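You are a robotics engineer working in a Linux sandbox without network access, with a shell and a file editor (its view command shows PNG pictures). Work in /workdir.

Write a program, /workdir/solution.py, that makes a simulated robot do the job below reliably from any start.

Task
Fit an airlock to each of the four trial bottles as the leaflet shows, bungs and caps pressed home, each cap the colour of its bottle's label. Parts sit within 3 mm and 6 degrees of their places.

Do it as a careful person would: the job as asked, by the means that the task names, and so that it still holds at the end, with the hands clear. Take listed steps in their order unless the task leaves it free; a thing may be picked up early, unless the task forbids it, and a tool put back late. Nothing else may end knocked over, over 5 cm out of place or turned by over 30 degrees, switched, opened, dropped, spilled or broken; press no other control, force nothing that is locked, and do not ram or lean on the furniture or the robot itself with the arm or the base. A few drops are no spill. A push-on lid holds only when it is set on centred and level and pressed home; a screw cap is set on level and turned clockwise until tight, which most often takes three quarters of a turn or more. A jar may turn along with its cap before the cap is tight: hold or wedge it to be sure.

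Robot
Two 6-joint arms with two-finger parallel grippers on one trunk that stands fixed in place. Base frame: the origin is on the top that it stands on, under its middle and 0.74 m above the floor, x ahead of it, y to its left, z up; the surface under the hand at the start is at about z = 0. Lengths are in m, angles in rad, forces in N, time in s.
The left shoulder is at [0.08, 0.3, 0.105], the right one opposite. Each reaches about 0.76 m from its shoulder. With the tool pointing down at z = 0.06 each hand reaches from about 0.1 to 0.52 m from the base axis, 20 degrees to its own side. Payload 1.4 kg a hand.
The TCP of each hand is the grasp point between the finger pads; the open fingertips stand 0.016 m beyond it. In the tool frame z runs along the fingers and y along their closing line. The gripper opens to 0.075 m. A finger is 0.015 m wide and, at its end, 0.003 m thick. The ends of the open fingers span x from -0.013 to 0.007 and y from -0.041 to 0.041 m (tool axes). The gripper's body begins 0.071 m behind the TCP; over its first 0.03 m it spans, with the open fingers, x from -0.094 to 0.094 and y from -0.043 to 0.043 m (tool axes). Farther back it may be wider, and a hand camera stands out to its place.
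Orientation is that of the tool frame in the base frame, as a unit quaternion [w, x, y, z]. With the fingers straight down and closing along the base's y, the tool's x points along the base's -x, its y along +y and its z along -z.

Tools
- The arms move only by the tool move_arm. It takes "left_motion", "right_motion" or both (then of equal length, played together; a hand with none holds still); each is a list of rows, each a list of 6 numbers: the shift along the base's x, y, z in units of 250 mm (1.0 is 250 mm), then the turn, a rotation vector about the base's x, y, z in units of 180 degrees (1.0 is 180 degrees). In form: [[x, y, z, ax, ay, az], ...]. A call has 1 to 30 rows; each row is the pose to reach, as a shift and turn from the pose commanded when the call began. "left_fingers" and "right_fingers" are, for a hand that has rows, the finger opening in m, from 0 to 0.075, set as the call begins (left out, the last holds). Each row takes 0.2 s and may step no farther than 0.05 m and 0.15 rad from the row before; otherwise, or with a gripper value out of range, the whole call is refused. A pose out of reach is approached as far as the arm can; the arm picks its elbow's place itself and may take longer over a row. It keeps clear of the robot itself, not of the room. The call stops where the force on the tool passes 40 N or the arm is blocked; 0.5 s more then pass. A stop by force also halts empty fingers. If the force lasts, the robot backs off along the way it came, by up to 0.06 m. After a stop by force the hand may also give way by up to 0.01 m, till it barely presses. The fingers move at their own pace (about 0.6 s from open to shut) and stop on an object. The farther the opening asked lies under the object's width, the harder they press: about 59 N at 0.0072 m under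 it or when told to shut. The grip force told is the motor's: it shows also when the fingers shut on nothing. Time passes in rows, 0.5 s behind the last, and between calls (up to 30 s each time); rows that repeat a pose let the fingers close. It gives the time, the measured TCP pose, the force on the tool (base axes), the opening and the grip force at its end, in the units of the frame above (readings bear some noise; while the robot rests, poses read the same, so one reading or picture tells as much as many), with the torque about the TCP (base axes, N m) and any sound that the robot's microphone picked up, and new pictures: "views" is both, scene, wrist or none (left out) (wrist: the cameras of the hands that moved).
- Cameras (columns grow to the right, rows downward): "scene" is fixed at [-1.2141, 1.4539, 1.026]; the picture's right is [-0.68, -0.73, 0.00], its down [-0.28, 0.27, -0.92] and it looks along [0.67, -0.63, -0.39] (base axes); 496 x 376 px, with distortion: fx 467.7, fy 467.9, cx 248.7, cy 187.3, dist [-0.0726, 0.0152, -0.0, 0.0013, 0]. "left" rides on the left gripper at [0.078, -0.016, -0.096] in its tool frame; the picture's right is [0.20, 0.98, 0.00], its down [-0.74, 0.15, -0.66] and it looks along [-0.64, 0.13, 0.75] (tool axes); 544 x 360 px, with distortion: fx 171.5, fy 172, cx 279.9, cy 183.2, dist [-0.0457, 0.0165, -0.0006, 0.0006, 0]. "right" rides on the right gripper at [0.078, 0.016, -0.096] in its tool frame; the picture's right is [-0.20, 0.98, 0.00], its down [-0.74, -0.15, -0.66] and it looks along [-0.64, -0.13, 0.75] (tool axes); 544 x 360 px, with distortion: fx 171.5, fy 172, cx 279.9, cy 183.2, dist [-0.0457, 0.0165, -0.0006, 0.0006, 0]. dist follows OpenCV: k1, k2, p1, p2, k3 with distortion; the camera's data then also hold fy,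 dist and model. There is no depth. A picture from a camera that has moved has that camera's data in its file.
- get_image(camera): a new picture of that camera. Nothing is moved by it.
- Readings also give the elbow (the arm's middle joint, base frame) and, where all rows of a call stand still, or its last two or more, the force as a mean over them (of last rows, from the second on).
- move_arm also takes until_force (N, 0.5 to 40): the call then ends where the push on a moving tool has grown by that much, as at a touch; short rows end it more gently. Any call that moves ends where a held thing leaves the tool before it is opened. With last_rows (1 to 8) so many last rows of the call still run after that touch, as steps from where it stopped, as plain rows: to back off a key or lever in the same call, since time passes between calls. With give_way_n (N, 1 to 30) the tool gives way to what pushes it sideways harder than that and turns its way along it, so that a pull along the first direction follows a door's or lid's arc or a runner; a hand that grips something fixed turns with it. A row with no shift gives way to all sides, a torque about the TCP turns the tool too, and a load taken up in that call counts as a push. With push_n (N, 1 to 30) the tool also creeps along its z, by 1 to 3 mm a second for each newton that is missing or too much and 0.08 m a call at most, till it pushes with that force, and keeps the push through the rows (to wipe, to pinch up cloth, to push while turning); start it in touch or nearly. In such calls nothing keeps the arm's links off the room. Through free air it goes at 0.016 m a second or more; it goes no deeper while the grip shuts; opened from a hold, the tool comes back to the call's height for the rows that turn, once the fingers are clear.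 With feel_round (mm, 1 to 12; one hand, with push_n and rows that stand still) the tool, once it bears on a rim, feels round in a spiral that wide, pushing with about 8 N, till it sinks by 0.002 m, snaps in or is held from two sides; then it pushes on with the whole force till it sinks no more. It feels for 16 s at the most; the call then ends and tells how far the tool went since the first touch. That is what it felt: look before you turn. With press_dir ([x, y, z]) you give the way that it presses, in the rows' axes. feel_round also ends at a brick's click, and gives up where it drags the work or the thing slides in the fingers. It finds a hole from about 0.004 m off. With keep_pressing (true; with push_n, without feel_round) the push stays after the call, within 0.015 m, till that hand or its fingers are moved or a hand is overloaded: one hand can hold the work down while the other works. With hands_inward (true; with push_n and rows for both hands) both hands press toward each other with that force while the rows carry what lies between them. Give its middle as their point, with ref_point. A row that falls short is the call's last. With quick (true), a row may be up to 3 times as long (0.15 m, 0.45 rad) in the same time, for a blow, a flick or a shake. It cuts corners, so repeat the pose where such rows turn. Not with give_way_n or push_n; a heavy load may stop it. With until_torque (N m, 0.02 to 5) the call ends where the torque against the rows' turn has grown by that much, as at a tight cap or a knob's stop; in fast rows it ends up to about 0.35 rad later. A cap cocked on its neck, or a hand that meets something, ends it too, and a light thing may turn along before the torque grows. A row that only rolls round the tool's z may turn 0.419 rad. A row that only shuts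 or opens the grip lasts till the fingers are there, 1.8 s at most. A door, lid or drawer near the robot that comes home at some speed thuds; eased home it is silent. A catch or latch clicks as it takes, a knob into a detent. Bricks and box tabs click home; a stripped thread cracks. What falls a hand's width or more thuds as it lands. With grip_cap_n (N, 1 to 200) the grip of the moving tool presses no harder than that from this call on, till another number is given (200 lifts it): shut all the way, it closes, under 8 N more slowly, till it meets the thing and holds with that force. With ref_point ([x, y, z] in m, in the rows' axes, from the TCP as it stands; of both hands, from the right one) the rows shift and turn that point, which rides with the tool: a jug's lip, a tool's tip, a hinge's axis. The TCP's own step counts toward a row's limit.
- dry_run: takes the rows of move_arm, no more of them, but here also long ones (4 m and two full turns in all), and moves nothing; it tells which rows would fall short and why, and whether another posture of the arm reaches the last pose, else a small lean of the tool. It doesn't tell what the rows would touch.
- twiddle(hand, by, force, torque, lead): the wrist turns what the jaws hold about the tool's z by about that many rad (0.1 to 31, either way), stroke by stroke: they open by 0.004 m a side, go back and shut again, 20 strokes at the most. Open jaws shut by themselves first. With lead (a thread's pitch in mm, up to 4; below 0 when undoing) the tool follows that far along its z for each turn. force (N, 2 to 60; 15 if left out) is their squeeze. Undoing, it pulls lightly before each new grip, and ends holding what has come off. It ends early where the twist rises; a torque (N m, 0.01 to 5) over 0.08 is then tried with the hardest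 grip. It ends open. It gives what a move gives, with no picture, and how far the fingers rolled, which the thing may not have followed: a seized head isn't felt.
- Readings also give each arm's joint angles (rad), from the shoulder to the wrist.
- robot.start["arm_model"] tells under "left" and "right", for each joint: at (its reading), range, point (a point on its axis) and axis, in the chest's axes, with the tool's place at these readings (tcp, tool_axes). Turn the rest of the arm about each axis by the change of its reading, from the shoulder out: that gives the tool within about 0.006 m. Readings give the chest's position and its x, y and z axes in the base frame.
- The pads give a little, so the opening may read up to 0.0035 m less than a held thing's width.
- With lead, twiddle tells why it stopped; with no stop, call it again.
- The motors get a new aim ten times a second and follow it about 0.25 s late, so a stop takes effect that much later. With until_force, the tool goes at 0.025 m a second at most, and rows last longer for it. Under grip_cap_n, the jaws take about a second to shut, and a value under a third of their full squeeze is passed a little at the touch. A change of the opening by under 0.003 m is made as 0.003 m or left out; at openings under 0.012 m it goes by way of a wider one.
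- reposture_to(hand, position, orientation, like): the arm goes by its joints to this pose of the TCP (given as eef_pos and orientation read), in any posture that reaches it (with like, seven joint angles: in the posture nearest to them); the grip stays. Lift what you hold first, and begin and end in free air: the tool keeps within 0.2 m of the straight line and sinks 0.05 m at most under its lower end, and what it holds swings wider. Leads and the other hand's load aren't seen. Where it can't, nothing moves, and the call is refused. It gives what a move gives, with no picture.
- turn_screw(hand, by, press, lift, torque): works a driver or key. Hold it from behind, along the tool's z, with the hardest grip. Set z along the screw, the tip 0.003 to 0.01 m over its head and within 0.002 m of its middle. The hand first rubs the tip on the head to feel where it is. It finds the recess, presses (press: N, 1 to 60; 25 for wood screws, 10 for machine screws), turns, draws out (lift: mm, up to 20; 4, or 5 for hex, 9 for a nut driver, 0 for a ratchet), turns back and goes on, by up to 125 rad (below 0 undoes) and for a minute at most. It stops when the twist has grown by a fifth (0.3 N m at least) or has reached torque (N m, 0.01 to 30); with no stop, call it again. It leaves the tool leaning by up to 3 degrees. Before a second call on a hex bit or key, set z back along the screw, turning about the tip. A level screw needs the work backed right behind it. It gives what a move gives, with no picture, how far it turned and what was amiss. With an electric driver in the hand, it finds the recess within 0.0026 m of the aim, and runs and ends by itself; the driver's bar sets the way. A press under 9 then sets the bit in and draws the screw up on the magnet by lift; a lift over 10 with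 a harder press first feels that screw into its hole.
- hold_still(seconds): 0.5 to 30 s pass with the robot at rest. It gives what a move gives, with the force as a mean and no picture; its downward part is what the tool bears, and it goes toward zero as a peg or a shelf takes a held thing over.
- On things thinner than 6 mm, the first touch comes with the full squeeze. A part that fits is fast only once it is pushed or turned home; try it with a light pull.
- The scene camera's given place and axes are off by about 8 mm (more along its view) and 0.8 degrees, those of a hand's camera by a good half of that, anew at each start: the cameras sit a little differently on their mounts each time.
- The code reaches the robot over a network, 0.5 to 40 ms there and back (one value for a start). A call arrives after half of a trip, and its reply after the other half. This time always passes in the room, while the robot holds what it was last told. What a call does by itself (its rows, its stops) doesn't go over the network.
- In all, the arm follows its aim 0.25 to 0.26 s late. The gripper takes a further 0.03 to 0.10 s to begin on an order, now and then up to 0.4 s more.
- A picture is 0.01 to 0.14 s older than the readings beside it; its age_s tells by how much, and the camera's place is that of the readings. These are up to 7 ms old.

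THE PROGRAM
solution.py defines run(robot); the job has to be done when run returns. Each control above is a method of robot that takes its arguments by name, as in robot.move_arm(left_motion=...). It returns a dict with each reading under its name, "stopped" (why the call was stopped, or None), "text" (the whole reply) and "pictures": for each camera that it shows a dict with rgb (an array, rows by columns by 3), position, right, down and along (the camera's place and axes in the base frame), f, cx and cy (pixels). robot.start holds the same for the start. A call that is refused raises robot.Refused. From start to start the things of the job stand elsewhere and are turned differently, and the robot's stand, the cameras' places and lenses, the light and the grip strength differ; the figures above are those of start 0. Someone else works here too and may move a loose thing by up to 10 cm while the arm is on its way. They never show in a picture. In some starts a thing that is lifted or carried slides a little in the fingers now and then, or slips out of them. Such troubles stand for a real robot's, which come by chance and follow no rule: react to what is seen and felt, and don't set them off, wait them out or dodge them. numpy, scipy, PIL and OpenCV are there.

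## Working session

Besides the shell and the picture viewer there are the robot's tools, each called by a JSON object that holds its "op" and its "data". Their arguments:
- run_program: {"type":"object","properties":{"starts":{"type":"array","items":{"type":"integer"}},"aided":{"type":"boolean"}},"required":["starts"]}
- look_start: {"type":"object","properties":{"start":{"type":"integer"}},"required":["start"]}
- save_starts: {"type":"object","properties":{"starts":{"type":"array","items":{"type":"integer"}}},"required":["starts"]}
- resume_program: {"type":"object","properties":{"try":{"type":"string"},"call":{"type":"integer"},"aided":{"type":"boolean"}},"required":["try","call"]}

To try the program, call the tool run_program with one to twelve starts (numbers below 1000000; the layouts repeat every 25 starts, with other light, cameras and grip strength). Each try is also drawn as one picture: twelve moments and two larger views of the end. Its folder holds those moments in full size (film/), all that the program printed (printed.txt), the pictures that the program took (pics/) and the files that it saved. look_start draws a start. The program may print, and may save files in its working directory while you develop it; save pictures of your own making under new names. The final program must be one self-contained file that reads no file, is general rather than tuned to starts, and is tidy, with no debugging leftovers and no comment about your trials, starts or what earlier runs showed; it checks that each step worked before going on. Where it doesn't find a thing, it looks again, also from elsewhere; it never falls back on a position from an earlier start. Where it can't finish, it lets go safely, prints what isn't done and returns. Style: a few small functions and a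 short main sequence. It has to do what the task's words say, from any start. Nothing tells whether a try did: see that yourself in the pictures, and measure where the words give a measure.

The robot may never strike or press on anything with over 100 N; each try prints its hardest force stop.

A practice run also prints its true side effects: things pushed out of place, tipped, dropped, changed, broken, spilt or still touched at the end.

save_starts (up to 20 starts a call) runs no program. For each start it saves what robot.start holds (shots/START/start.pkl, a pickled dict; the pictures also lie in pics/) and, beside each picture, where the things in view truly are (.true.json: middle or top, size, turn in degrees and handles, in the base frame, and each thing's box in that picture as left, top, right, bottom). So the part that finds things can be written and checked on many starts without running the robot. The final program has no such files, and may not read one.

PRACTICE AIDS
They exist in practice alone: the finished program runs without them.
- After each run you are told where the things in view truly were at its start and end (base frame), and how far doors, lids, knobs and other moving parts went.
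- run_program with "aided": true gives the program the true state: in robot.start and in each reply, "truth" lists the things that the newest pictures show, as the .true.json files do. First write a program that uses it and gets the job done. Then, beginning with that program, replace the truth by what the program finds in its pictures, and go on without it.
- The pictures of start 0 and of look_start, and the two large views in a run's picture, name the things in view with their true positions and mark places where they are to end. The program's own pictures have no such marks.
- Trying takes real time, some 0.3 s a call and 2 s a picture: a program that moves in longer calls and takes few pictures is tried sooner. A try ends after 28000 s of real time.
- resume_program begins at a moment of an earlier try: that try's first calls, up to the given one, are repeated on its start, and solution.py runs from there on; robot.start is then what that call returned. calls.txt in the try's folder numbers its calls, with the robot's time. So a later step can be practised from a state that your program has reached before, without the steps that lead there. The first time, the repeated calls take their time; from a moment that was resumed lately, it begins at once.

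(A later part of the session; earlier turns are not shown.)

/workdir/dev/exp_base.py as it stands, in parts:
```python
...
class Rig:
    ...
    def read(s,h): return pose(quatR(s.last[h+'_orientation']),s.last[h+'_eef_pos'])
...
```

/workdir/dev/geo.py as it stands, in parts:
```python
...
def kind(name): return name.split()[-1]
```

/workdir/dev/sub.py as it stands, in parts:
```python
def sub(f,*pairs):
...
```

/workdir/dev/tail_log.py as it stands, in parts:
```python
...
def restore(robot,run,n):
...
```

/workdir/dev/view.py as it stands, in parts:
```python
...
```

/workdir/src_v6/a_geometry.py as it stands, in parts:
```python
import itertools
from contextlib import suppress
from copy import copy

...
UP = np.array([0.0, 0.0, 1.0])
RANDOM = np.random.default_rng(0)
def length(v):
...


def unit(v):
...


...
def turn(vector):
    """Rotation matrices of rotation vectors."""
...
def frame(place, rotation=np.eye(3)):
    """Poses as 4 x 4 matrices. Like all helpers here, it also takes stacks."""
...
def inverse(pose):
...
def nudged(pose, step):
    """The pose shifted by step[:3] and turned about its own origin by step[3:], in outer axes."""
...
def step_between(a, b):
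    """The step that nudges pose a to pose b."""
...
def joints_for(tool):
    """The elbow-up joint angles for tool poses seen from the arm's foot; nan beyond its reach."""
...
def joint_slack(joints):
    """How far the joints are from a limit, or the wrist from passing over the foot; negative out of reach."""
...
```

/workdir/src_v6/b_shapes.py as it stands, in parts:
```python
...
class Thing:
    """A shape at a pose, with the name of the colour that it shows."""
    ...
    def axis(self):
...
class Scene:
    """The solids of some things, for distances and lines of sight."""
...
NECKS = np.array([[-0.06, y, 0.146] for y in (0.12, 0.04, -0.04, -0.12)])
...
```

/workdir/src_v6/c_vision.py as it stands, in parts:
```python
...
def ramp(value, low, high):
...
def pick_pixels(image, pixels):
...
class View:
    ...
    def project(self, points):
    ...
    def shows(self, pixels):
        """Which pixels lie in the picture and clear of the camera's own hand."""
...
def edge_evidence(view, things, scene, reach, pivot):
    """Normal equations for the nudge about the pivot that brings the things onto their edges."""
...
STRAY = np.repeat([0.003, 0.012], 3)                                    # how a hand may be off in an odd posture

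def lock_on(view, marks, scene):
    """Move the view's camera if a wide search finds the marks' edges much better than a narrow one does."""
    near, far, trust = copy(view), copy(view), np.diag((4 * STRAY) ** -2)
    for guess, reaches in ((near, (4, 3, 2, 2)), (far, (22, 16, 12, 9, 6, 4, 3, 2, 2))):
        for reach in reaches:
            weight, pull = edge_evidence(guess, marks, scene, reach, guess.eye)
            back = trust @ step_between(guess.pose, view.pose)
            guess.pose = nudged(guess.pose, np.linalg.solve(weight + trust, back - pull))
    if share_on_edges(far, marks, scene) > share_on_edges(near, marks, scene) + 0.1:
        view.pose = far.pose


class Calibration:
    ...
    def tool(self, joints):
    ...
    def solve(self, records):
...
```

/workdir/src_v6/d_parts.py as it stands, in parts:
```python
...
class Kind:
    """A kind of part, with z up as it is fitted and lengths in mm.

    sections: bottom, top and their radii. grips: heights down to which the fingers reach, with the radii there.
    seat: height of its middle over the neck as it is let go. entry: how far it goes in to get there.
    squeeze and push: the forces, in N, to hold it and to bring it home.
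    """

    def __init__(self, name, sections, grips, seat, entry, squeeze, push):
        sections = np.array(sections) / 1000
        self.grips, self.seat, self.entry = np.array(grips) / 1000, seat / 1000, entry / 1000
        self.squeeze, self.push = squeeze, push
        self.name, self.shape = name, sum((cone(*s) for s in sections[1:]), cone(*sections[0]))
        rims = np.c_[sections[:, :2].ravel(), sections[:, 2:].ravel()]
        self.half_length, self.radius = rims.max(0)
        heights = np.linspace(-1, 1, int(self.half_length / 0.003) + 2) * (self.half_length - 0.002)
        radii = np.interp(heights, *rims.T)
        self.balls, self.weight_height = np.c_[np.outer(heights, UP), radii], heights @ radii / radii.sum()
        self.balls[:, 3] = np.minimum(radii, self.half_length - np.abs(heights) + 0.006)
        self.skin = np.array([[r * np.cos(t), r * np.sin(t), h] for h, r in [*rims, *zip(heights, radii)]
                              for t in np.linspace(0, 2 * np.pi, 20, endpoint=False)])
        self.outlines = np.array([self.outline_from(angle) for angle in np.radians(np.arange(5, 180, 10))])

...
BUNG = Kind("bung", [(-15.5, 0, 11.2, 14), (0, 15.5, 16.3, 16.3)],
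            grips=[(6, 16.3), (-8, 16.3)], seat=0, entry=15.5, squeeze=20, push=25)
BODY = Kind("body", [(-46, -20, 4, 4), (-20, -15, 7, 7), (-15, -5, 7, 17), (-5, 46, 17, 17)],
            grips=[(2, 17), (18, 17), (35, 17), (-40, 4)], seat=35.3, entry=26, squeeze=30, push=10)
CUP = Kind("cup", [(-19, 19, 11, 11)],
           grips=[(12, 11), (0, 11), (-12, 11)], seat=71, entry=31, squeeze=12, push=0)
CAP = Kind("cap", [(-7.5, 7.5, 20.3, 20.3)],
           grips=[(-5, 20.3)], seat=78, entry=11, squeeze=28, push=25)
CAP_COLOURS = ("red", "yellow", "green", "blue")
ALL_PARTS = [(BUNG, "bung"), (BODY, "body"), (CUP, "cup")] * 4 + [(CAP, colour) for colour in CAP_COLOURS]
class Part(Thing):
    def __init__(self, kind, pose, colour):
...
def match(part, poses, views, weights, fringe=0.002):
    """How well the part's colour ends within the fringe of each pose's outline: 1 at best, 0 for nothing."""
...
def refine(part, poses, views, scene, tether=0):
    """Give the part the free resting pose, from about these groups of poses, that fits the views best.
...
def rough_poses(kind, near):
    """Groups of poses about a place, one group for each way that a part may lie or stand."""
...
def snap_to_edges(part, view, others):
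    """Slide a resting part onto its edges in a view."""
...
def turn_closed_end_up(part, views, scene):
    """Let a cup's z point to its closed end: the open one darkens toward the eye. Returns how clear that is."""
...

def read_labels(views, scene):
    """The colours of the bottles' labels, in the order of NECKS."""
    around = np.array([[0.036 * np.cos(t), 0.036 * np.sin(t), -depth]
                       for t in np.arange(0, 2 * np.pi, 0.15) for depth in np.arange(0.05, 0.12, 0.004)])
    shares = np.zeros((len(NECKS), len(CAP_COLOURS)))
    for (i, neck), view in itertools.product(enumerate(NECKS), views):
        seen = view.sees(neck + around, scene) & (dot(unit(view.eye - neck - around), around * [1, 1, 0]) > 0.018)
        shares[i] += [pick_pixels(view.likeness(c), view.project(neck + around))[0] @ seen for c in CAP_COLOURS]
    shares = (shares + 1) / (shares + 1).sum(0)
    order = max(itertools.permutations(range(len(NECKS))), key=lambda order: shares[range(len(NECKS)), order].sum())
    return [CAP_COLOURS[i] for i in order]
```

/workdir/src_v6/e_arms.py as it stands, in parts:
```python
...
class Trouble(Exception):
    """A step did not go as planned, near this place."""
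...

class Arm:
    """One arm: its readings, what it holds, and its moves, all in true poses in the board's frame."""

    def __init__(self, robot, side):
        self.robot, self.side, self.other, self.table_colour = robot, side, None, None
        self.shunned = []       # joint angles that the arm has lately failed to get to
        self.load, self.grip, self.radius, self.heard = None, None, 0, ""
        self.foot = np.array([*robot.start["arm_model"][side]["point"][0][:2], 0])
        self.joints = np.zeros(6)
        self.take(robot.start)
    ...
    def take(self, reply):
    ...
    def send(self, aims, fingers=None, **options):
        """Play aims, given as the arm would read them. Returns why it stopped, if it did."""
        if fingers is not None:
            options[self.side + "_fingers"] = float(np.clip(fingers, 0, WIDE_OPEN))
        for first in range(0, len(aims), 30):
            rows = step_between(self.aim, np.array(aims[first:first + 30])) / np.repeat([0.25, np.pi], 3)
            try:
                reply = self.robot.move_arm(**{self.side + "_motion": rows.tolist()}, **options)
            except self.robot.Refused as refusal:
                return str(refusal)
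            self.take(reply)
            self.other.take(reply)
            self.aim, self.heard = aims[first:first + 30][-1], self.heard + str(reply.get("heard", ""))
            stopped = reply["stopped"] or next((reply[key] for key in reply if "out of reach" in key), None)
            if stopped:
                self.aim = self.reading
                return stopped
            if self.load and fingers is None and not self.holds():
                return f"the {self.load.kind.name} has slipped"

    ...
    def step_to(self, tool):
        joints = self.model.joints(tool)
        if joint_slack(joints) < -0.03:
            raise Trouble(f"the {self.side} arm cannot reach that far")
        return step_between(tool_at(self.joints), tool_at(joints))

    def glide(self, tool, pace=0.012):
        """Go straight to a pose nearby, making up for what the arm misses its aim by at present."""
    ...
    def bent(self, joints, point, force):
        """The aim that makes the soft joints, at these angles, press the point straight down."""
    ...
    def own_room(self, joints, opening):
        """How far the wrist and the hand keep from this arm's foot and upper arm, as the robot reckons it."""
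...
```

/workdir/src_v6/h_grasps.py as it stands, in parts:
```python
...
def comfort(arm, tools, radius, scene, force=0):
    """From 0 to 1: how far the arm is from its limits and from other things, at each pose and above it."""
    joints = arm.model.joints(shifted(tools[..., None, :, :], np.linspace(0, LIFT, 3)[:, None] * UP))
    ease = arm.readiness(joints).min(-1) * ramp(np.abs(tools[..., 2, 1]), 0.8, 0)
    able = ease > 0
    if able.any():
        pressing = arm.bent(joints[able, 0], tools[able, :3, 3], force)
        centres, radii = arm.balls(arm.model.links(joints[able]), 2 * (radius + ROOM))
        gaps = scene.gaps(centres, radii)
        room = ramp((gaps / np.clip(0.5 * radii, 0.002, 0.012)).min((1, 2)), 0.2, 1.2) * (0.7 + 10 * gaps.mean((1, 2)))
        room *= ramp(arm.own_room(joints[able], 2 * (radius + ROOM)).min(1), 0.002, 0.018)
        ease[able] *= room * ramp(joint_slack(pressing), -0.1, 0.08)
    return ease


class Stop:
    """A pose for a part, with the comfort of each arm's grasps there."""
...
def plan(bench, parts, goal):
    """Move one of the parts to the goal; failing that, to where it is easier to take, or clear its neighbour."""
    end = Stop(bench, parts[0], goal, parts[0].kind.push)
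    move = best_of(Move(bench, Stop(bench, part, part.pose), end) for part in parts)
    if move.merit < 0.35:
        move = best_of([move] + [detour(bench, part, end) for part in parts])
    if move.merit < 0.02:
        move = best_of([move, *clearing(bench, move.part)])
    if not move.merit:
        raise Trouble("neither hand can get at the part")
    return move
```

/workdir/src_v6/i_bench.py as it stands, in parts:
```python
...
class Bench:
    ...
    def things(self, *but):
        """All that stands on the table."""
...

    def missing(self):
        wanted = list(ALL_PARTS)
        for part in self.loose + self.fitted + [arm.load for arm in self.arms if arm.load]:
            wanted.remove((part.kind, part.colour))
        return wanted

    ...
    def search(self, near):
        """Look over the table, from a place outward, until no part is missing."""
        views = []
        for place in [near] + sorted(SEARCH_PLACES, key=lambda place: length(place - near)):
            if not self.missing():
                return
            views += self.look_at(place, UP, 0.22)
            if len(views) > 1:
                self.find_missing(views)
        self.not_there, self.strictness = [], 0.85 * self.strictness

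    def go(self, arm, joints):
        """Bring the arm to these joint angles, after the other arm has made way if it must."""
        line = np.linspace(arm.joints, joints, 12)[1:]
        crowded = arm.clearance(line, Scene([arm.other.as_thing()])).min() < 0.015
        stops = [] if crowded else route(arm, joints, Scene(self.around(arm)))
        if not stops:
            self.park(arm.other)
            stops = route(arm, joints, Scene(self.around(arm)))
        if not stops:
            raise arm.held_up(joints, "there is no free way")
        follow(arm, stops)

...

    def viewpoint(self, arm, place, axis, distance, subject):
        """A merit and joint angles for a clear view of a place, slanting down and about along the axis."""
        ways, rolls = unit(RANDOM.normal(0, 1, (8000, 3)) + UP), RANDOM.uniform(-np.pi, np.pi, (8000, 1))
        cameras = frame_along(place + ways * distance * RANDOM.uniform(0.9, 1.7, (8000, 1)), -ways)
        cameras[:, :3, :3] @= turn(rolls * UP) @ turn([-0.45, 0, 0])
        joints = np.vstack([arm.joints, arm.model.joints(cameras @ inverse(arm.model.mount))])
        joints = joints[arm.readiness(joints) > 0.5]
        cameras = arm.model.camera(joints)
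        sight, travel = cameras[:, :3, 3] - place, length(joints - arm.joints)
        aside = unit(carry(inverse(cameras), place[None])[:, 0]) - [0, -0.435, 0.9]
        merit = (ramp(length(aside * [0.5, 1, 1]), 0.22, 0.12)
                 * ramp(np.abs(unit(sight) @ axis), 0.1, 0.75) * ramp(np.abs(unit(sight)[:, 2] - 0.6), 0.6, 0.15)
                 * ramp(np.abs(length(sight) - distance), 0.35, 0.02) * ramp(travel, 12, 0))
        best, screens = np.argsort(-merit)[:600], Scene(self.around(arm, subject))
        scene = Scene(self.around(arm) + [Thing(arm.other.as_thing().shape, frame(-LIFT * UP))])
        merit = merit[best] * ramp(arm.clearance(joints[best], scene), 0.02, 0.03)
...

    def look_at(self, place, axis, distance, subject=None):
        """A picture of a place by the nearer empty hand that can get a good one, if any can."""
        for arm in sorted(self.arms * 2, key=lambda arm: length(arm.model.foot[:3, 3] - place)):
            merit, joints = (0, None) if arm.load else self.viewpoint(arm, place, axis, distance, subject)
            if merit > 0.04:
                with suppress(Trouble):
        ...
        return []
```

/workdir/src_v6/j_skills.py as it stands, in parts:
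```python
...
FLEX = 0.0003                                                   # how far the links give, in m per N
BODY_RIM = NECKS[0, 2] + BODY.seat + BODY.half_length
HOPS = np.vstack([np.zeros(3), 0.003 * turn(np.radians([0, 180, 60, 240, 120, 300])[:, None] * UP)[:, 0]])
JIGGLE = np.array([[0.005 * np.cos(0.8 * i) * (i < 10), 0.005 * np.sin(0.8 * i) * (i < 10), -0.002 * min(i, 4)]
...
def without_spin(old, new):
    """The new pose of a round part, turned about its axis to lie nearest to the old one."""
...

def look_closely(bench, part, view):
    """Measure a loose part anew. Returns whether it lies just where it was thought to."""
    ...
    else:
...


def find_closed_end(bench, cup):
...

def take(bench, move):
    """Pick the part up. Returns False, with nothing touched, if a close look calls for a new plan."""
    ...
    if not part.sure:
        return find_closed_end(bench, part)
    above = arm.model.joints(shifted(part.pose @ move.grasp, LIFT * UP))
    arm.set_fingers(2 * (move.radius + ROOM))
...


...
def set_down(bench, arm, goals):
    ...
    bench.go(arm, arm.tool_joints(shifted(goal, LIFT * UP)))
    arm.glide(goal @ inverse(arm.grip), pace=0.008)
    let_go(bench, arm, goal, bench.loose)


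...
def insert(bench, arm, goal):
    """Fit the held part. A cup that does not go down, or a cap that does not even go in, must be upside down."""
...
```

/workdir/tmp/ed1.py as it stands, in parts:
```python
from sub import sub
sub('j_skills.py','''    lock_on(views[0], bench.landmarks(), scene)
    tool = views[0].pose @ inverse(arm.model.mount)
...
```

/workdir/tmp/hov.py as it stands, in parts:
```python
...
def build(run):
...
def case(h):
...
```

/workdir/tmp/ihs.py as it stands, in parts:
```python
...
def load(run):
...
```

```bash
cd /workdir && cat tmp/hov.py; cat dev/sum.py; cat dev/sub.py
```

```text
# cache of hover views: (run,n,kind,colour,view dict,planned place,truth(centre,tilt),others)
import os; os.environ['OMP_NUM_THREADS']=os.environ['OPENBLAS_NUM_THREADS']='1'
import sys,re; sys.path.insert(0,'dev')
from lib import *
import lib
exec(open('dev/tail_log.py').read())
def build(run):
    name=os.path.basename(run); fn=f'cache/hov_{name}.pkl'
    if os.path.exists(fn): return pickle.load(open(fn,'rb'))
    log=pickle.load(open(run+'/log.pkl','rb')); cps=sorted(int(f.split('cp')[-1][:-4]) for f in glob.glob(run+'/cp*')); out=[]; plan_=None
    for l in open(run+'/trace.txt').read().splitlines():
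        m=re.match(r'c(\d+) t\d+ plan (\w+) (\w+) \[(.*?)\]',l)
        if m:
            n0=int(m[1]); side,col,pl=m[2],m[3],np.array(m[4].split(),float)/1000
            n=next((i for i in range(n0+1,min(n0+9,len(log))) if log[i][0]=='get_image'),None)
            if n is None or log[n][1]['camera']!=side: continue
            cp=max(c for c in cps if c<=n0); B,_=restore(None,name,cp); arm=B.arms[side=='right']; o=board_origin(B)
            ps=[p for p in B.loose if p.colour==col and length(p.place-pl)<.002]
            if not ps: continue
            r=log[n][2]; last=next(log[i][2] for i in range(n,0,-1) if 'left_eef_pos' in log[i][2])
            for a in B.arms: a.take(last); a.load=None
            class R:
                def get_image(s,camera): return r
            arm.robot=R(); v=B.look(arm); T=[t for t in r.get('truth',[]) if t['name'].endswith(ps[0].kind.name) and (ps[0].kind is not CAP or t['name'].startswith(col))]
            if not T: continue
            t=min(T,key=lambda t:length(np.array(t['centre'])-o-pl))
            out.append(dict(run=name[-3:],n=n,kind=ps[0].kind.name,colour=col,pose=ps[0].pose,view={**v.__dict__,'image':r['pictures'][side]['rgb'],'maps':{}},true=np.array(t['centre'])-o,tilt=t['tilt'],leaf=[f for f in B.fixtures if len(f.shape.solids)==1 and abs(f.pose[0,2])>.3][0].pose,others=[(p.kind.name,p.pose) for p in B.loose+B.fitted if p is not ps[0]]))
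    pickle.dump(out,open(fn,'wb')); return out
def case(h):
    v=View.__new__(View); v.__dict__=dict(h['view']); v.maps={}; v.image=cv2.GaussianBlur(v.image.astype(np.float32),(0,0),.7)
    b=Bench.__new__(Bench); b.fixtures=FURNITURE+[Thing(LEAFLET.shape,h['leaf'])]; p=Part(KINDS[h['kind']],h['pose'],h['colour']); b.loose=[Part(KINDS[k],q,k) for k,q in h['others']]+[p]; b.fitted=[]; b.not_there=[]; b.strictness=1
    b.look_at=lambda *a:b.__dict__.update(second=True) or []
    return b,p,v
def one(run):
    cv2.setNumThreads(1); out=[]; rf=lib.refine; S=[]
    lib.refine=lambda *a,**k:S.append(rf(*a,**k)) or S[-1]
    for h in build(run):
        if h['kind'] not in KIND: continue
        b,p,v=case(h); S.clear()
        try: look_closely(b,p,v); ok=1
        except Trouble: ok=0
        tl=np.degrees(np.arccos(p.axis[2].clip(-1,1)))
        out.append((h['run'],h['n'],h['kind'],h['tilt'],S[0],ok,length(p.place-h['true'])*1000,abs(tl-h['tilt']),length(h['pose'][:3,3]-h['true'])*1000))
    lib.refine=rf; return out
if __name__=='__main__':
    from multiprocessing import Pool
    KIND=sys.argv[2]; runs=sorted(r for p in sys.argv[1].split(',') for r in glob.glob(f'runs/{p}*'))
    for s in sys.argv[3:] or ['']:
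        exec(s,lib.__dict__); R=sum(Pool(2).map(one,runs),[]); print(s[:100])
        for k in KINDS:
            for nm,Q in (('standing',[r for r in R if r[2]==k and r[3]<30]),('lying',[r for r in R if r[2]==k and r[3]>=30])):
                G=[r for r in Q if r[8]<15]
                if G: print(' ',k,nm,len(G),'score min/med %.2f %.2f'%(min(r[4] for r in G),np.median([r[4] for r in G])),'err med %.1f rms %.1f'%(np.median([r[6] for r in G]),np.sqrt(np.mean([r[6]**2 for r in G]))),*[f'{r[0]}/{r[1]}:s{r[4]:.2f},e{r[6]:.0f},t{r[7]:.0f}' for r in G if r[6]>3.3 or r[4]<.36 or r[7]>8],'GONE',*[f'{r[0]}/{r[1]}:s{r[4]:.2f},d{r[8]:.0f},e{r[6]:.0f}' for r in Q if r[8]>=15])
import sys,re; sys.path.insert(0,'dev')
from lib import *
exec(open('dev/tail_log.py').read())
from collections import Counter
for run in sorted(r for p in sys.argv[1].split(',') for r in glob.glob(f'runs/{p}*')):
    name=os.path.basename(run); T=open(run+'/trace.txt').read().splitlines(); tr=Counter(); first={}
    for l in T:
        if 'TROUBLE' in l: k=l.split('TROUBLE ')[1][:60]; tr[k]+=1; first.setdefault(k,l.split()[0])
    s=f"{name[4:]} {T[-1].split()[0][:8]} fit {sum('FIT' in l and 'True' in l for l in T)} slidefail {sum('slide False' in l for l in T)} regrip {sum('REGRIP' in l for l in T)} detour {sum('DETOUR' in l for l in T)} replan {sum('close False' in l for l in T)} looks {sum('missing' in l for l in T)} alone {sum('hand 1' in l for l in T)}"
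    log=pickle.load(open(run+'/log.pkl','rb')); cps=sorted(int(f.split('cp')[-1][:-4]) for f in glob.glob(run+'/cp*')); cups={}; rack=[]
    if cps:
        B,_=restore(None,name,cps[0]); o=board_origin(B)
        for n,kw,r in log:
            for t in r.get('truth',[]):
                p=np.array(t['centre'])-o; k=np.argmin(length(NECKS[:,:2]-p[:2]))
                if t['name'].endswith('cup') and .19<p[2]<.231 and length(p[:2]-NECKS[k,:2])<.012: cups[k]=((p-NECKS[k])[:2]*1000).round().astype(int).tolist()
                if 'stand' in t['name']: rack=((p[:2]-[-.06,0])*1000).round().astype(int).tolist()+[t['yaw']]
    print(s,'cups',*[str(cups.get(k,'-')).replace(' ','') for k in range(4)],'rack',*rack)
    for k,v in tr.items(): print('     ',first[k],f'{v}x',k)
    if any('Traceback' in l or 'Error' in l for l in T): print('      ',*T[-4:],sep='\n       ')
def sub(f,*pairs):
    f=f if '/' in f else '/workdir/src/'+f
    s=open(f).read()
    for a,b in zip(pairs[::2],pairs[1::2]):
        assert s.count(a)>=1,(f,a)
        s=s.replace(a,b)
    open(f,'w').write(s)
```

```bash
cd /workdir && cat > tmp/guard.py <<'E'
import sys,re; sys.path.insert(0,'dev')
from lib import *
exec(open('dev/tail_log.py').read())
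for run in sorted(r for p in sys.argv[1].split(',') for r in glob.glob(f'runs/{p}*')):
    name=os.path.basename(run); log=pickle.load(open(run+'/log.pkl','rb')); cps=sorted(int(f.split('cp')[-1][:-4]) for f in glob.glob(run+'/cp*'))
    B,_=restore(None,name,cps[0]); T=open(run+'/trace.txt').read().splitlines(); out=[]
    for i,l in enumerate(T):
        m=re.match(r'c(\d+) t\d+\s+press (\w+)',l)
        if not m: continue
        n=int(m[1]); k=len(re.findall(r'\d+:\d+/',l)); n0=n-k
        s='left' if 'left_motion' in log[n][1] else 'right'; a=B.arms[s=='right']; r=next(log[j][2] for j in range(n0,0,-1) if 'left_eef_pos' in log[j][2]); a.take(r); a.take(r)
        g=[v for j in range(n0+1,n+1) for kk,v in log[j][2].items() if 'out of reach' in kk]
        F=re.findall(r'(\d+):\d+/',l); q=joints_for(a.reading)
        rooms=[a.own_room(a.bent(q,a.tool[:3,3],f),a.opening)*1000 for f in (0,10,25,35)]; sl=[joint_slack(a.bent(q,a.tool[:3,3],f)) for f in (25,)]
        fm=int(F[-2]) if len(F)>1 else 0
        at=a.own_room(a.bent(q,a.tool[:3,3],fm),a.opening)*1000
        if g or rooms[2]<12: print(name,n,s,m[2],'F',fm,'room at F %.0f'%at,np.array(rooms).round(),'slack %.2f'%sl[0],g[0][6:70] if g else '')
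E
python3 tmp/guard.py 029,032; python3 - <<'E'
import pickle
log=pickle.load(open('/workdir/runs/032_start109/log.pkl','rb')); print(log[176][2]['text'][:500])
E
```

```text
029_start103 243 left True F 10 room at F 30 [ 30.  30.  -0. -30.] slack 0.33 
029_start106 159 left True F 20 room at F -2 [ 30.  30. -21. -51.] slack 0.25 
029_start111 147 left True F 15 room at F 30 [ 30.  30. -12. -18.] slack 0.49 
029_start111 309 left True F 10 room at F 30 [ 30.  30.   2. -20.] slack 0.09 
032_start100 228 left False F 20 room at F 5 [ 30.  30. -11. -40.] slack 0.21 (row 4: the arm would meet the robot's body; short by 0.007 m an
032_start106 138 left True F 15 room at F 19 [ 30.  30. -17. -21.] slack 0.45 
032_start106 166 left True F 15 room at F -15 [ 30.   7. -50. -57.] slack 0.13 (row 4: the arm would meet the robot's body; short by 0.005 m an
032_start107 264 left True F 10 room at F 30 [ 30.  30.  -2. -19.] slack 0.08 
032_start109 177 left False F 20 room at F -15 [ 30.  18. -32. -60.] slack 0.15 (row 1: the arm would meet the robot's body; short by 0.004 m an
032_start109 195 left False F 10 room at F 14 [ 30.  14. -34. -53.] slack 0.27 
032_start109 659 left True F 10 room at F 30 [ 30.  30. -20. -42.] slack 0.31 
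032_start114 325 left True F 10 room at F 25 [ 30.  25. -30. -32.] slack 0.30 
032_start115 315 left True F 10 room at F 30 [ 30.  30. -20. -35.] slack 0.42 
032_start121 174 left True F 15 room at F -12 [ 30.  15. -41. -51.] slack 0.16 (row 4: the arm would meet the robot's body; short by 0.005 m an
032_start121 288 left True F 10 room at F 30 [ 30.  30. -25. -32.] slack 0.07 
time: 326.0
left_eef_pos: [0.2808, 0.165, 0.1634]
left_orientation: [0.626, 0.036, 0.773, -0.09]
left_wrist_force: [-0.7, -0.1, 13.4]
left_torque: [-0.01, -0.05, 0.01]
left_gripper_width: 0.0319
left_gripper_force: 22.0
left_joint angles: [0.965, -0.983, 0.0, 2.761, 0.07, 2.327, 0.29]
left_elbow: [-0.0541, 0.464, 0.2521]
left hand out of reach, approached as far as the arm can: row 1 (row 1: the arm would meet the robot's body; short by 0.004 m and 0.017 rad)
right_eef_pos: [0.3288, 0.0846, 0.21
```

```bash
cd /workdir && export PYTHONPATH=dev:$PYTHONPATH && python3 - <<'E'
from sub import sub
sub('a_geometry.py','import itertools\n','import itertools\nimport re\n')
# A: guard stop
sub('e_arms.py','''class Arm:
    """One arm''','''def as_far_as(path, row, short):
    """The aim on a path of rows at which the robot stopped, given how far short of which row that was."""
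    step = step_between(path[row - 1], path[row])
    return nudged(path[row - 1], step * ramp(short, length(step[:3]) + 1e-6, 0))


class Arm:
    """One arm''',
'''            rows = step_between(self.aim, np.array(aims[first:first + 30])) / np.repeat([0.25, np.pi], 3)
''','''            path = np.array([self.aim, *aims[first:first + 30]])
            rows = step_between(self.aim, path[1:]) / np.repeat([0.25, np.pi], 3)
''',
'''            self.aim, self.heard = aims[first:first + 30][-1], self.heard + str(reply.get("heard", ""))
            stopped = reply["stopped"] or next((reply[key] for key in reply if "out of reach" in key), None)
            if stopped:
                self.aim = self.reading
                return stopped
''','''            self.aim, self.heard = path[-1], self.heard + str(reply.get("heard", ""))
            if reply["stopped"]:
                self.aim = self.reading
                return reply["stopped"]
            if short := re.search(r"out of reach.*?row (\\d+): (.*?); short by ([\\d.]+) m", reply["text"]):
                self.aim = as_far_as(path, int(short[1]), float(short[3]))
                return short[2]
''')
sub('h_grasps.py','''        ease[able] *= room * ramp(joint_slack(pressing), -0.1, 0.08)
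''','''        room *= ramp(arm.own_room(pressing, 2 * radius), -0.015, 0.005)
        ease[able] *= room * ramp(joint_slack(pressing), -0.1, 0.08)
''',
'''    end = Stop(bench, parts[0], goal, parts[0].kind.push)
''','''    end = Stop(bench, parts[0], goal, parts[0].kind.push)
    end.ease[:, parts[0].kind.low] = 0
''')
# B: low grips
sub('d_parts.py','''    sections: bottom, top and their radii. grips: heights down to which the fingers reach, with the radii there.
''','''    sections: bottom, top and their radii. grips: heights down to which the fingers reach, with the radii there;
    the low ones will do to move the part about, but not to fit it.
''','''    def __init__(self, name, sections, grips, seat, entry, squeeze, push):
        sections = np.array(sections) / 1000
        self.grips, self.seat, self.entry = np.array(grips) / 1000, seat / 1000, entry / 1000
        self.squeeze, self.push = squeeze, push
''','''    def __init__(self, name, sections, grips, low_grips, seat, entry, squeeze, push):
        sections = np.array(sections) / 1000
        self.grips, self.low = np.array(grips + low_grips) / 1000, slice(len(grips), None)
        self.seat, self.entry, self.squeeze, self.push = seat / 1000, entry / 1000, squeeze, push
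''',
'grips=[(6, 16.3), (-8, 16.3)],','grips=[(6, 16.3)], low_grips=[(-8, 16.3)],',
'grips=[(2, 17), (18, 17), (35, 17), (-40, 4)],','grips=[(2, 17), (18, 17), (35, 17)], low_grips=[(-40, 4)],',
'grips=[(12, 11), (0, 11), (-12, 11)],','grips=[(12, 11)], low_grips=[(0, 11), (-12, 11)],',
'grips=[(-5, 20.3)],','grips=[(-5, 20.3)], low_grips=[],')
E
python3 - <<'E'
import pickle,glob,re,collections
C=collections.Counter()
for run in sorted(glob.glob('/workdir/runs/0[23]*_start*'))[-60:]:
    try: log=pickle.load(open(run+'/log.pkl','rb'))
    except Exception: continue
    for n,kw,r in log:
        ks=[k for k in r if 'out of reach' in k]
        m=re.search(r"out of reach.*?row (\d+): (.*?); short by ([\d.]+) m", r.get("text",""))
        if ks or m: C[(bool(ks),m and m[2], len(re.findall('short by',r['text'])))]+=1
        if n=='move_arm':
            for k in r: 
                if not re.match('(left|right)_|time|text|pictures|stopped|truth|chest',k): C[k]+=1
            if r['stopped']: C['S:'+re.sub(r'[\d.]+','#',r['stopped'])[:90]]+=1
for k,v in C.items(): print(v,k)
E
(time python3 tmp/plan.py '*' > tmp/plan_new.txt) 2>&1 | grep real; cut -c1-260 tmp/plan_new.txt
```

```text
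12483 left joints allow a turn about the tool's z of
10913 right joints allow a turn about the tool's z of
345 heard
1122 stops so far
3 S:stopped in row # (left hand): the force on the tool passed its limit at # N (the readings 
1 S:stopped in row # (left hand): the held thing left the tool; the commanded pose is now the 
3 S:stopped in row # (left hand): the arm was blocked (hand on something outside); the command
1 the right forearm leant on something, up to 17 N
1 the right forearm leant on something, up to 11 N
25 (True, "the arm would meet the robot's body", 1)
25 left hand out of reach, approached as far as the arm can
2 S:stopped in row # (right hand): the held thing left the tool; the commanded pose is now the
5411 head pan, tilt
1 the right forearm leant on something, up to 19 N
1 the right forearm leant on something, up to 12 N
real	6m10.319s
100 17s | l35:95 l30:98 l30:98 l-110:12> l-45:92 | l45:93 l80:81 l70:79 l90:69 | r45:92 r45:91 r45:91 r50:90 | r35:95 r35:95 r40:93 r50:89
101 35s | l30:98 l30:98 l30:98 l30:98 | l35:97 l30:98 l-45:92 l-90:38> l55:89 | r45:92 r45:91 r-100:32> r55:78 r-55:28> r60:76 | r35:95 r35:95 l35:95 l45:91
103 16s | l30:98 l30:98 l30:97 l50:86 | l35:97 l-50:89 l80:63 l-50:40 | r45:92 r45:92 r45:92 r-90:26> r70:72 | r35:95 r45:91 r45:92 r50:54
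105 19s | r35:96 l30:98 l30:96 l90:60 | l50:92 l-50:88 l30:84 l-90:53> l-45:92 | r45:92 r45:92 r45:92 r45:92 | r35:95 r35:95 r35:94 r40:93
102 22s | l35:96 l30:98 l30:98 l-30:98 | l40:95 l80:78 l-50:85 l100:38> l70:84 | r45:92 r45:92 r45:92 r70:28> r60:76 | r35:95 r35:95 r40:93 r45:83
104 23s | l45:93 l30:97 l35:92 l-50:76 | r-50:91 l70:83 l100:58 l-100:48> l-45:93 | r45:92 r45:92 r45:92 r-70:29> r60:76 | r35:95 r40:93 r35:95 r40:92
106 19s | l30:98 l30:98 l60:79 !l90:41 | l60:86 l80:78 l-55:58 l-120:1> l55:89 | r45:92 r45:92 r45:92 l45:91 | r30:97 r35:95 r45:92 r30:68> l40:93
107 26s | l30:98 l30:98 l30:97 l100:44> l-45:92 | l35:97 l-45:87 l90:77 l-110:47> l55:89 | r45:92 r45:92 r45:92 l35:90 | r35:95 r35:95 r45:92 l30:96
108 33s | l30:98 l30:98 l30:98 l30:98 | l35:97 l-55:75 l120:43> l-50:89 l-120:29> l55:89 | r45:92 r45:92 l45:91 r55:86 | r35:95 r35:95 r45:92 r50:54
109 22s | l30:98 l30:98 l30:98 l-130:14> l-60:74 | l-45:92 l-45:89 l80:80 l120:42> l70:84 | l45:92 r45:92 r45:92 r90:40 | r35:95 r35:95 r45:92 r50:50
110 20s | l45:93 l35:96 l70:83 l90:57 | r30:98 l40:95 l90:77 l-110:49> r-45:92 | r45:92 r45:92 r45:92 r45:91 | r35:95 r35:95 r35:95 r40:93
111 31s | l35:96 l50:88 l-80:39> l70:69 l100:34> l-50:87 | l80:80 l70:84 l100:64 l90:55 | r45:92 r45:91 r80:55 r-80:35> r60:76 | r35:95 r35:95 r35:95 r45:91
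112 16s | l40:94 l30:98 l30:97 l-30:74 | r35:97 l35:97 l-45:74 l80:66 | r45:92 r45:92 r45:91 r40:86 | r40:93 r35:95 r40:92 r40:93
113 13s | l30:98 l-30:98 l35:96 l60:82 | l-45:91 l60:82 l80:80 l50:90 | r45:92 r45:92 l45:92 r55:84 | r35:95 r35:95 r45:91 l30:60
114 37s | l30:98 l30:98 l30:98 l-50:88 | l35:97 l80:77 r-60:43 l100s:28> l55:89 | r45:92 r45:92 r-60:35 r-90:33> r60:76 | r35:95 r35:95 r45:91 r50:46
115 40s | r30:98 l30:98 l30:98 l45:87 | l45:93 l30:98 l-100:40> l-45:92 l120:38> l70:84 | r45:92 r45:92 r45:92 r100:25> r70:72 | r35:95 r35:95 r40:93 r45:85
116 33s | l30:98 l30:98 l30:98 l30:98 | l35:97 l90:74 l-100:51> l-45:92 l-130s:10> l90:77 | r45:92 r45:92 l45:91 l50:90 | r35:95 r35:95 r45:90 r50:44
117 41s | l30:98 l30:98 l-55:53 l-70body:1> l-90:12> l-45:92 | l35:97 l-45:92 !l100:38 l110:22> l70:84 | l45:92 r45:92 r45:92 r55:88 | r35:95 r35:95 r45:81 l35:95
118 26s | l45:93 l35:96 l30:97 l30:97 | l50:92 l80:80 l100:73 l100:25 | r45:92 r45:92 r45:91 r-90:33> r55:78 | r35:95 r35:95 r35:95 r40:91
119 39s | l45:93 l35:96 l30:98 !l-70:44 | l55:89 l70:84 l-100:48> l60:87 l-40s:34> l-45:91 | r45:92 r45:92 r45:92 r45:91 | r35:95 r30:95 r35:95 r40:93
120 40s | l30:98 l30:98 l30:97 l-80:29> l-45:92 | !l-60:73 l90:65 l110s:16> l80:81 l110:11> l70:84 | r45:92 l45:92 l50:89 r-55:31> r70:72 | r40:79 r40:92 r50:88 r60:74
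121 36s | l40:94 l30:98 l30:98 r-80:15> !l90:48 | l45:93 l35:97 l70:84 l90:60 | r45:92 l55:88 r-80:41> r60:75 r-90:31> r60:76 | r45:91 r35:95 r35:95 r40:93
122 22s | l30:98 l30:98 l30:98 l35:96 | l35:97 l30:98 l-45:89 r120s:18> r100:65 | l45:92 r45:92 r50:91 r80:45 | r35:94 r40:93 r45:92 r30:34> r50:43
123 39s | r30:98 l35:96 l30:98 l110:47> l55:88 | l50:92 l100:73 l-90:53> l-45:92 l-90:53> l-45:93 | r45:92 r45:92 r45:91 r45:92 | r35:95 r30:96 r35:95 r40:93
124 34s | r30:98 l30:98 l30:98 l-60body:2> l-100:39> r-45:92 | l70:84 r80:78 l-45:91 l-50:91 | r45:92 r45:92 r45:92 r45:92 | r35:95 r30:96 r35:95 r40:93
```

```bash
cd /workdir && export PYTHONPATH=dev:$PYTHONPATH && python3 - <<'E'
from sub import sub
import re
# aligned helper
sub('c_vision.py','''def lock_on(view, marks, scene):
    """Move the view's camera if a wide search finds the marks' edges much better than a narrow one does."""
    near, far, trust = copy(view), copy(view), np.diag((4 * STRAY) ** -2)
    for guess, reaches in ((near, (4, 3, 2, 2)), (far, (22, 16, 12, 9, 6, 4, 3, 2, 2))):
        for reach in reaches:
            weight, pull = edge_evidence(guess, marks, scene, reach, guess.eye)
            back = trust @ step_between(guess.pose, view.pose)
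            guess.pose = nudged(guess.pose, np.linalg.solve(weight + trust, back - pull))
''','''def aligned(view, marks, scene, reaches, pivot, spread):
    """A copy of the view, its camera nudged about the pivot so that the marks lie on their edges."""
    guess, trust, step = copy(view), np.diag(spread ** -2), np.zeros(6)
    for reach in reaches:
        weight, pull = edge_evidence(guess, marks, scene, reach, pivot)
        step -= np.linalg.solve(weight + trust, pull + trust @ step)
        guess.pose = nudged(frame(pivot), step) @ frame(-pivot) @ view.pose
    return guess


def lock_on(view, marks, scene):
    """Move the view's camera if a wide search finds the marks' edges much better than a narrow one does."""
    near, far = (aligned(view, marks, scene, reaches, view.eye, 4 * STRAY)
                 for reaches in ((4, 3, 2, 2), (22, 16, 12, 9, 6, 4, 3, 2, 2)))
''')
# cup in body
sub('d_parts.py','''def read_labels(''','''def cup_in_mouth(view, mouth):
    """How far off the axis the bright top of a cup shows through the mouth of its body, and how clearly."""
    spokes, offset = turn(np.radians(np.arange(0, 360, 6))[:, None] * UP)[:, 0], np.zeros(3)
    top = mouth - CUP_DEPTH * UP
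    for reach in (0.004, 0.001):
        rim = top + offset + 0.01 * spokes
        crossing = rim + (view.eye - rim) * CUP_DEPTH / (view.eye - top)[2]
        seen = (length(crossing - mouth) < 0.0125) & view.shows(view.project(rim))
        offsets = offset + np.mgrid[-reach:reach:0.0002, -reach:reach:0.0002, 0:1].reshape(3, -1).T
        inner, outer = (pick_pixels(view.image, view.project(top + offsets[:, None] + radius * spokes)).mean(-1)
                        for radius in (0.0093, 0.0107))
        scores = np.tanh((inner - outer) / 30) @ seen / max(seen.sum(), 15)
        offset = offsets[scores.argmax()]
    return offset, scores.max()


def read_labels(''',
'''CAP_COLOURS = (''','''MOUTH_HEIGHT = NECKS[0, 2] + BODY.seat + BODY.half_length    # of a fitted body
CUP_DEPTH = 0.011                                           # of a fitted cup's top under that mouth
CAP_COLOURS = (''')
sub('i_bench.py',
'''        self.not_there, self.strictness = [], 0.85 * self.strictness
''','''        self.not_there, self.strictness = [], max(0.85 * self.strictness, 0.6)
''',
'''    def missing(self):
''','''    def fitted_at(self, place):
        """The parts that are fitted to the bottle under a place, by kind."""
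        return {part.kind: part for part in self.fitted if length((part.place - place)[:2]) < 0.02}

    def missing(self):
''',
'''    def viewpoint(self, arm, place, axis, distance, subject):
        """A merit and joint angles for a clear view of a place, slanting down and about along the axis."""''',
'''    def viewpoint(self, arm, place, axis, distance, subject, earlier):
        """A merit and joint angles for a clear view of a place: slanting down, about along the axis,
        and from another side than the earlier views.
        """''',
'''        best, screens = np.argsort''','''        for view in earlier:
            merit *= 0.1 + 0.9 * ramp(length(unit(sight) - unit(view.eye - place)), 0.15, 0.8)
        best, screens = np.argsort''',
'''    def look_at(self, place, axis, distance, subject=None):''','''    def look_at(self, place, axis, distance, subject=None, earlier=()):''',
'''self.viewpoint(arm, place, axis, distance, subject)
''','''self.viewpoint(arm, place, axis, distance, subject, earlier)
''',
'''        line = np.linspace(arm.joints, joints, 12)[1:]
''','''        if joint_slack(joints) < -0.03:
            raise Trouble(f"the {arm.side} arm cannot reach that far")
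        line = np.linspace(arm.joints, joints, 12)[1:]
''')
s=open('src/j_skills.py').read()
a=s.index('def look_closely'); b=s.index('def take(')
s=s[:a]+'''def poses_near(pose):
    return nudged(pose, RANDOM.normal(0, 1, (16, 49, 6)) * [[[0.005, 0.005, 0, t, t, 0.15]] for t in [0, 0.2] * 8])


def alike(a, b):
    return length(a[:3, 3] - b[:3, 3]) < 0.006 and a[:3, 2] @ b[:3, 2] > 0.985


def examine(bench, part, views):
    """Find out afresh how a loose part lies, adding views from other sides until that is clear."""
    old, scene = part.pose, Scene(bench.things(part))
    for _ in range(3):
        views = views + bench.look_at(part.place, part.axis if part.kind is CUP else UP, 0.15, part, views)
        if views:
            poses = np.concatenate([poses_near(part.pose), rough_poses(part.kind, part.place)])
            score = refine(part, poses, views, scene, tether=5)
            if score < 0.27 * bench.strictness:
                if len(views) > 1:
                    bench.loose.remove(part)
                    bench.not_there.append(Thing(part.shape, old))
                    raise Trouble(f"the {part.kind.name} is not where it was seen", old[:3, 3])
            elif (part.kind is not CUP or turn_closed_end_up(part, views, scene) > 0.6) and len(views) > 1:
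                break
    part.pose, part.sure = without_spin(old, part.pose), True


def look_closely(bench, part, view):
    """Measure a loose part anew. Returns whether it lies just where it was thought to."""
    old, others, rival = part.pose, bench.things(part), copy(part)
    score = refine(part, poses_near(old), [view], Scene(others), tether=10)
    lead = refine(rival, rough_poses(part.kind, old[:3, 3]), [view], Scene(others), tether=10) - score
    if score > 0.4 and (lead < 0.03 or abs(rival.axis @ part.axis) > 0.985 and part.kind is not BUNG
                        or alike(rival.pose, part.pose)):
        snap_to_edges(part, view, others)
        part.pose = without_spin(old, part.pose)
    else:
        part.pose = old
        examine(bench, part, [view])
    return alike(part.pose, old)


'''+s[b:]
open('src/j_skills.py','w').write(s)
sub('j_skills.py','''        return find_closed_end(bench, part)
''','''        examine(bench, part, [])
        return False
''','''BODY_RIM = NECKS[0, 2] + BODY.seat + BODY.half_length
''','','BODY_RIM','MOUTH_HEIGHT',
'''    arm.glide(goal @ inverse(arm.grip), pace=0.008)
''','''    arm.glide(goal @ inverse(arm.grip), pace=0.008)
    arm.load.sure = arm.load.kind is CAP
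''')
E
sed -i 's/b.look_at=lambda \*a:b.__dict__.update(second=True) or \[\]/b.look_at=lambda *a:b.__dict__.update(second=True) or []/' tmp/hov.py
cat > tmp/hov2.py <<'E'
import sys; sys.path.insert(0,'tmp')
from hov import *
def one(run):
    cv2.setNumThreads(1); out=[]
    for h in build(run):
        b,p,v=case(h); old=p.pose; others=b.things(p); rival=copy(p)
        s=refine(p,poses_near(old),[v],Scene(others),tether=10); r=refine(rival,rough_poses(p.kind,old[:3,3]),[v],Scene(others),tether=10)
        tl=lambda q:np.degrees(np.arccos(q.axis[2].clip(-1,1)))
        out.append((h['run'],h['n'],h['kind'],h['tilt'],s,r-s,rival.axis@p.axis,length(rival.place-p.place)*1000,length(p.place-h['true'])*1000,length(rival.place-h['true'])*1000,tl(p),tl(rival)))
    return out
if __name__=='__main__':
    from multiprocessing import Pool
    R=sum(Pool(2).map(one,sorted(r for p in sys.argv[1].split(',') for r in glob.glob(f'runs/{p}*'))),[]); pickle.dump(R,open('tmp/hov2.pkl','wb'))
    print(len(R))
    for r in R:
        if r[4]>.4 and r[5]>.0 and (r[6]<.985 or r[7]>6) and not (r[2] in('cup','cap') and r[6]<-.985 and r[7]<6): print('%s/%d %s tilt %.0f s %.2f lead %.2f dot %.2f d %.0f err %.0f rival err %.0f tilts %.0f %.0f'%r)
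E
python3 tmp/hov2.py 029,032
```

```text
398
107/107 bung tilt 0 s 0.58 lead 0.03 dot -0.00 d 11 err 5 rival err 9 tilts 0 90
107/132 bung tilt 74 s 0.76 lead 0.01 dot 0.95 d 1 err 2 rival err 3 tilts 72 90
111/155 bung tilt 74 s 0.79 lead 0.01 dot 0.95 d 1 err 0 rival err 1 tilts 72 90
107/137 bung tilt 74 s 0.78 lead 0.01 dot 0.95 d 1 err 2 rival err 3 tilts 72 90
108/137 bung tilt 0 s 0.74 lead 0.00 dot 0.00 d 1 err 2 rival err 2 tilts 0 90
112/595 cup tilt 0 s 0.61 lead 0.01 dot -0.88 d 4 err 3 rival err 4 tilts 28 180
```

```bash
cd /workdir && python3 - <<'E'
import pickle,numpy as np
R=pickle.load(open('tmp/hov2.pkl','rb'))
for k in ('bung','body','cup','cap'):
    Q=[r for r in R if r[2]==k and r[4]>.4]; L=np.array([r[5] for r in Q]); print(k,len(Q),np.percentile(L,[5,25,50,75,95,100]).round(2),(L>.02).sum(),(L>.03).sum())
    D=[r for r in Q if abs(r[6])<.9 or (k=='bung' and r[6]<.9)]; print('   different',len(D),np.sort([r[5] for r in D])[-10:].round(2))
E
```

```text
bung 96 [-0.01 -0.   -0.    0.    0.    0.03] 1 0
   different 5 [-0.07 -0.01 -0.    0.    0.03]
body 90 [-0.   -0.   -0.    0.    0.01  0.01] 0 0
   different 0 []
cup 103 [-0.    0.    0.01  0.01  0.02  0.06] 8 1
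   different 1 [0.01]
cap 93 [-0.02 -0.   -0.    0.    0.    0.  ] 0 0
   different 0 []
```

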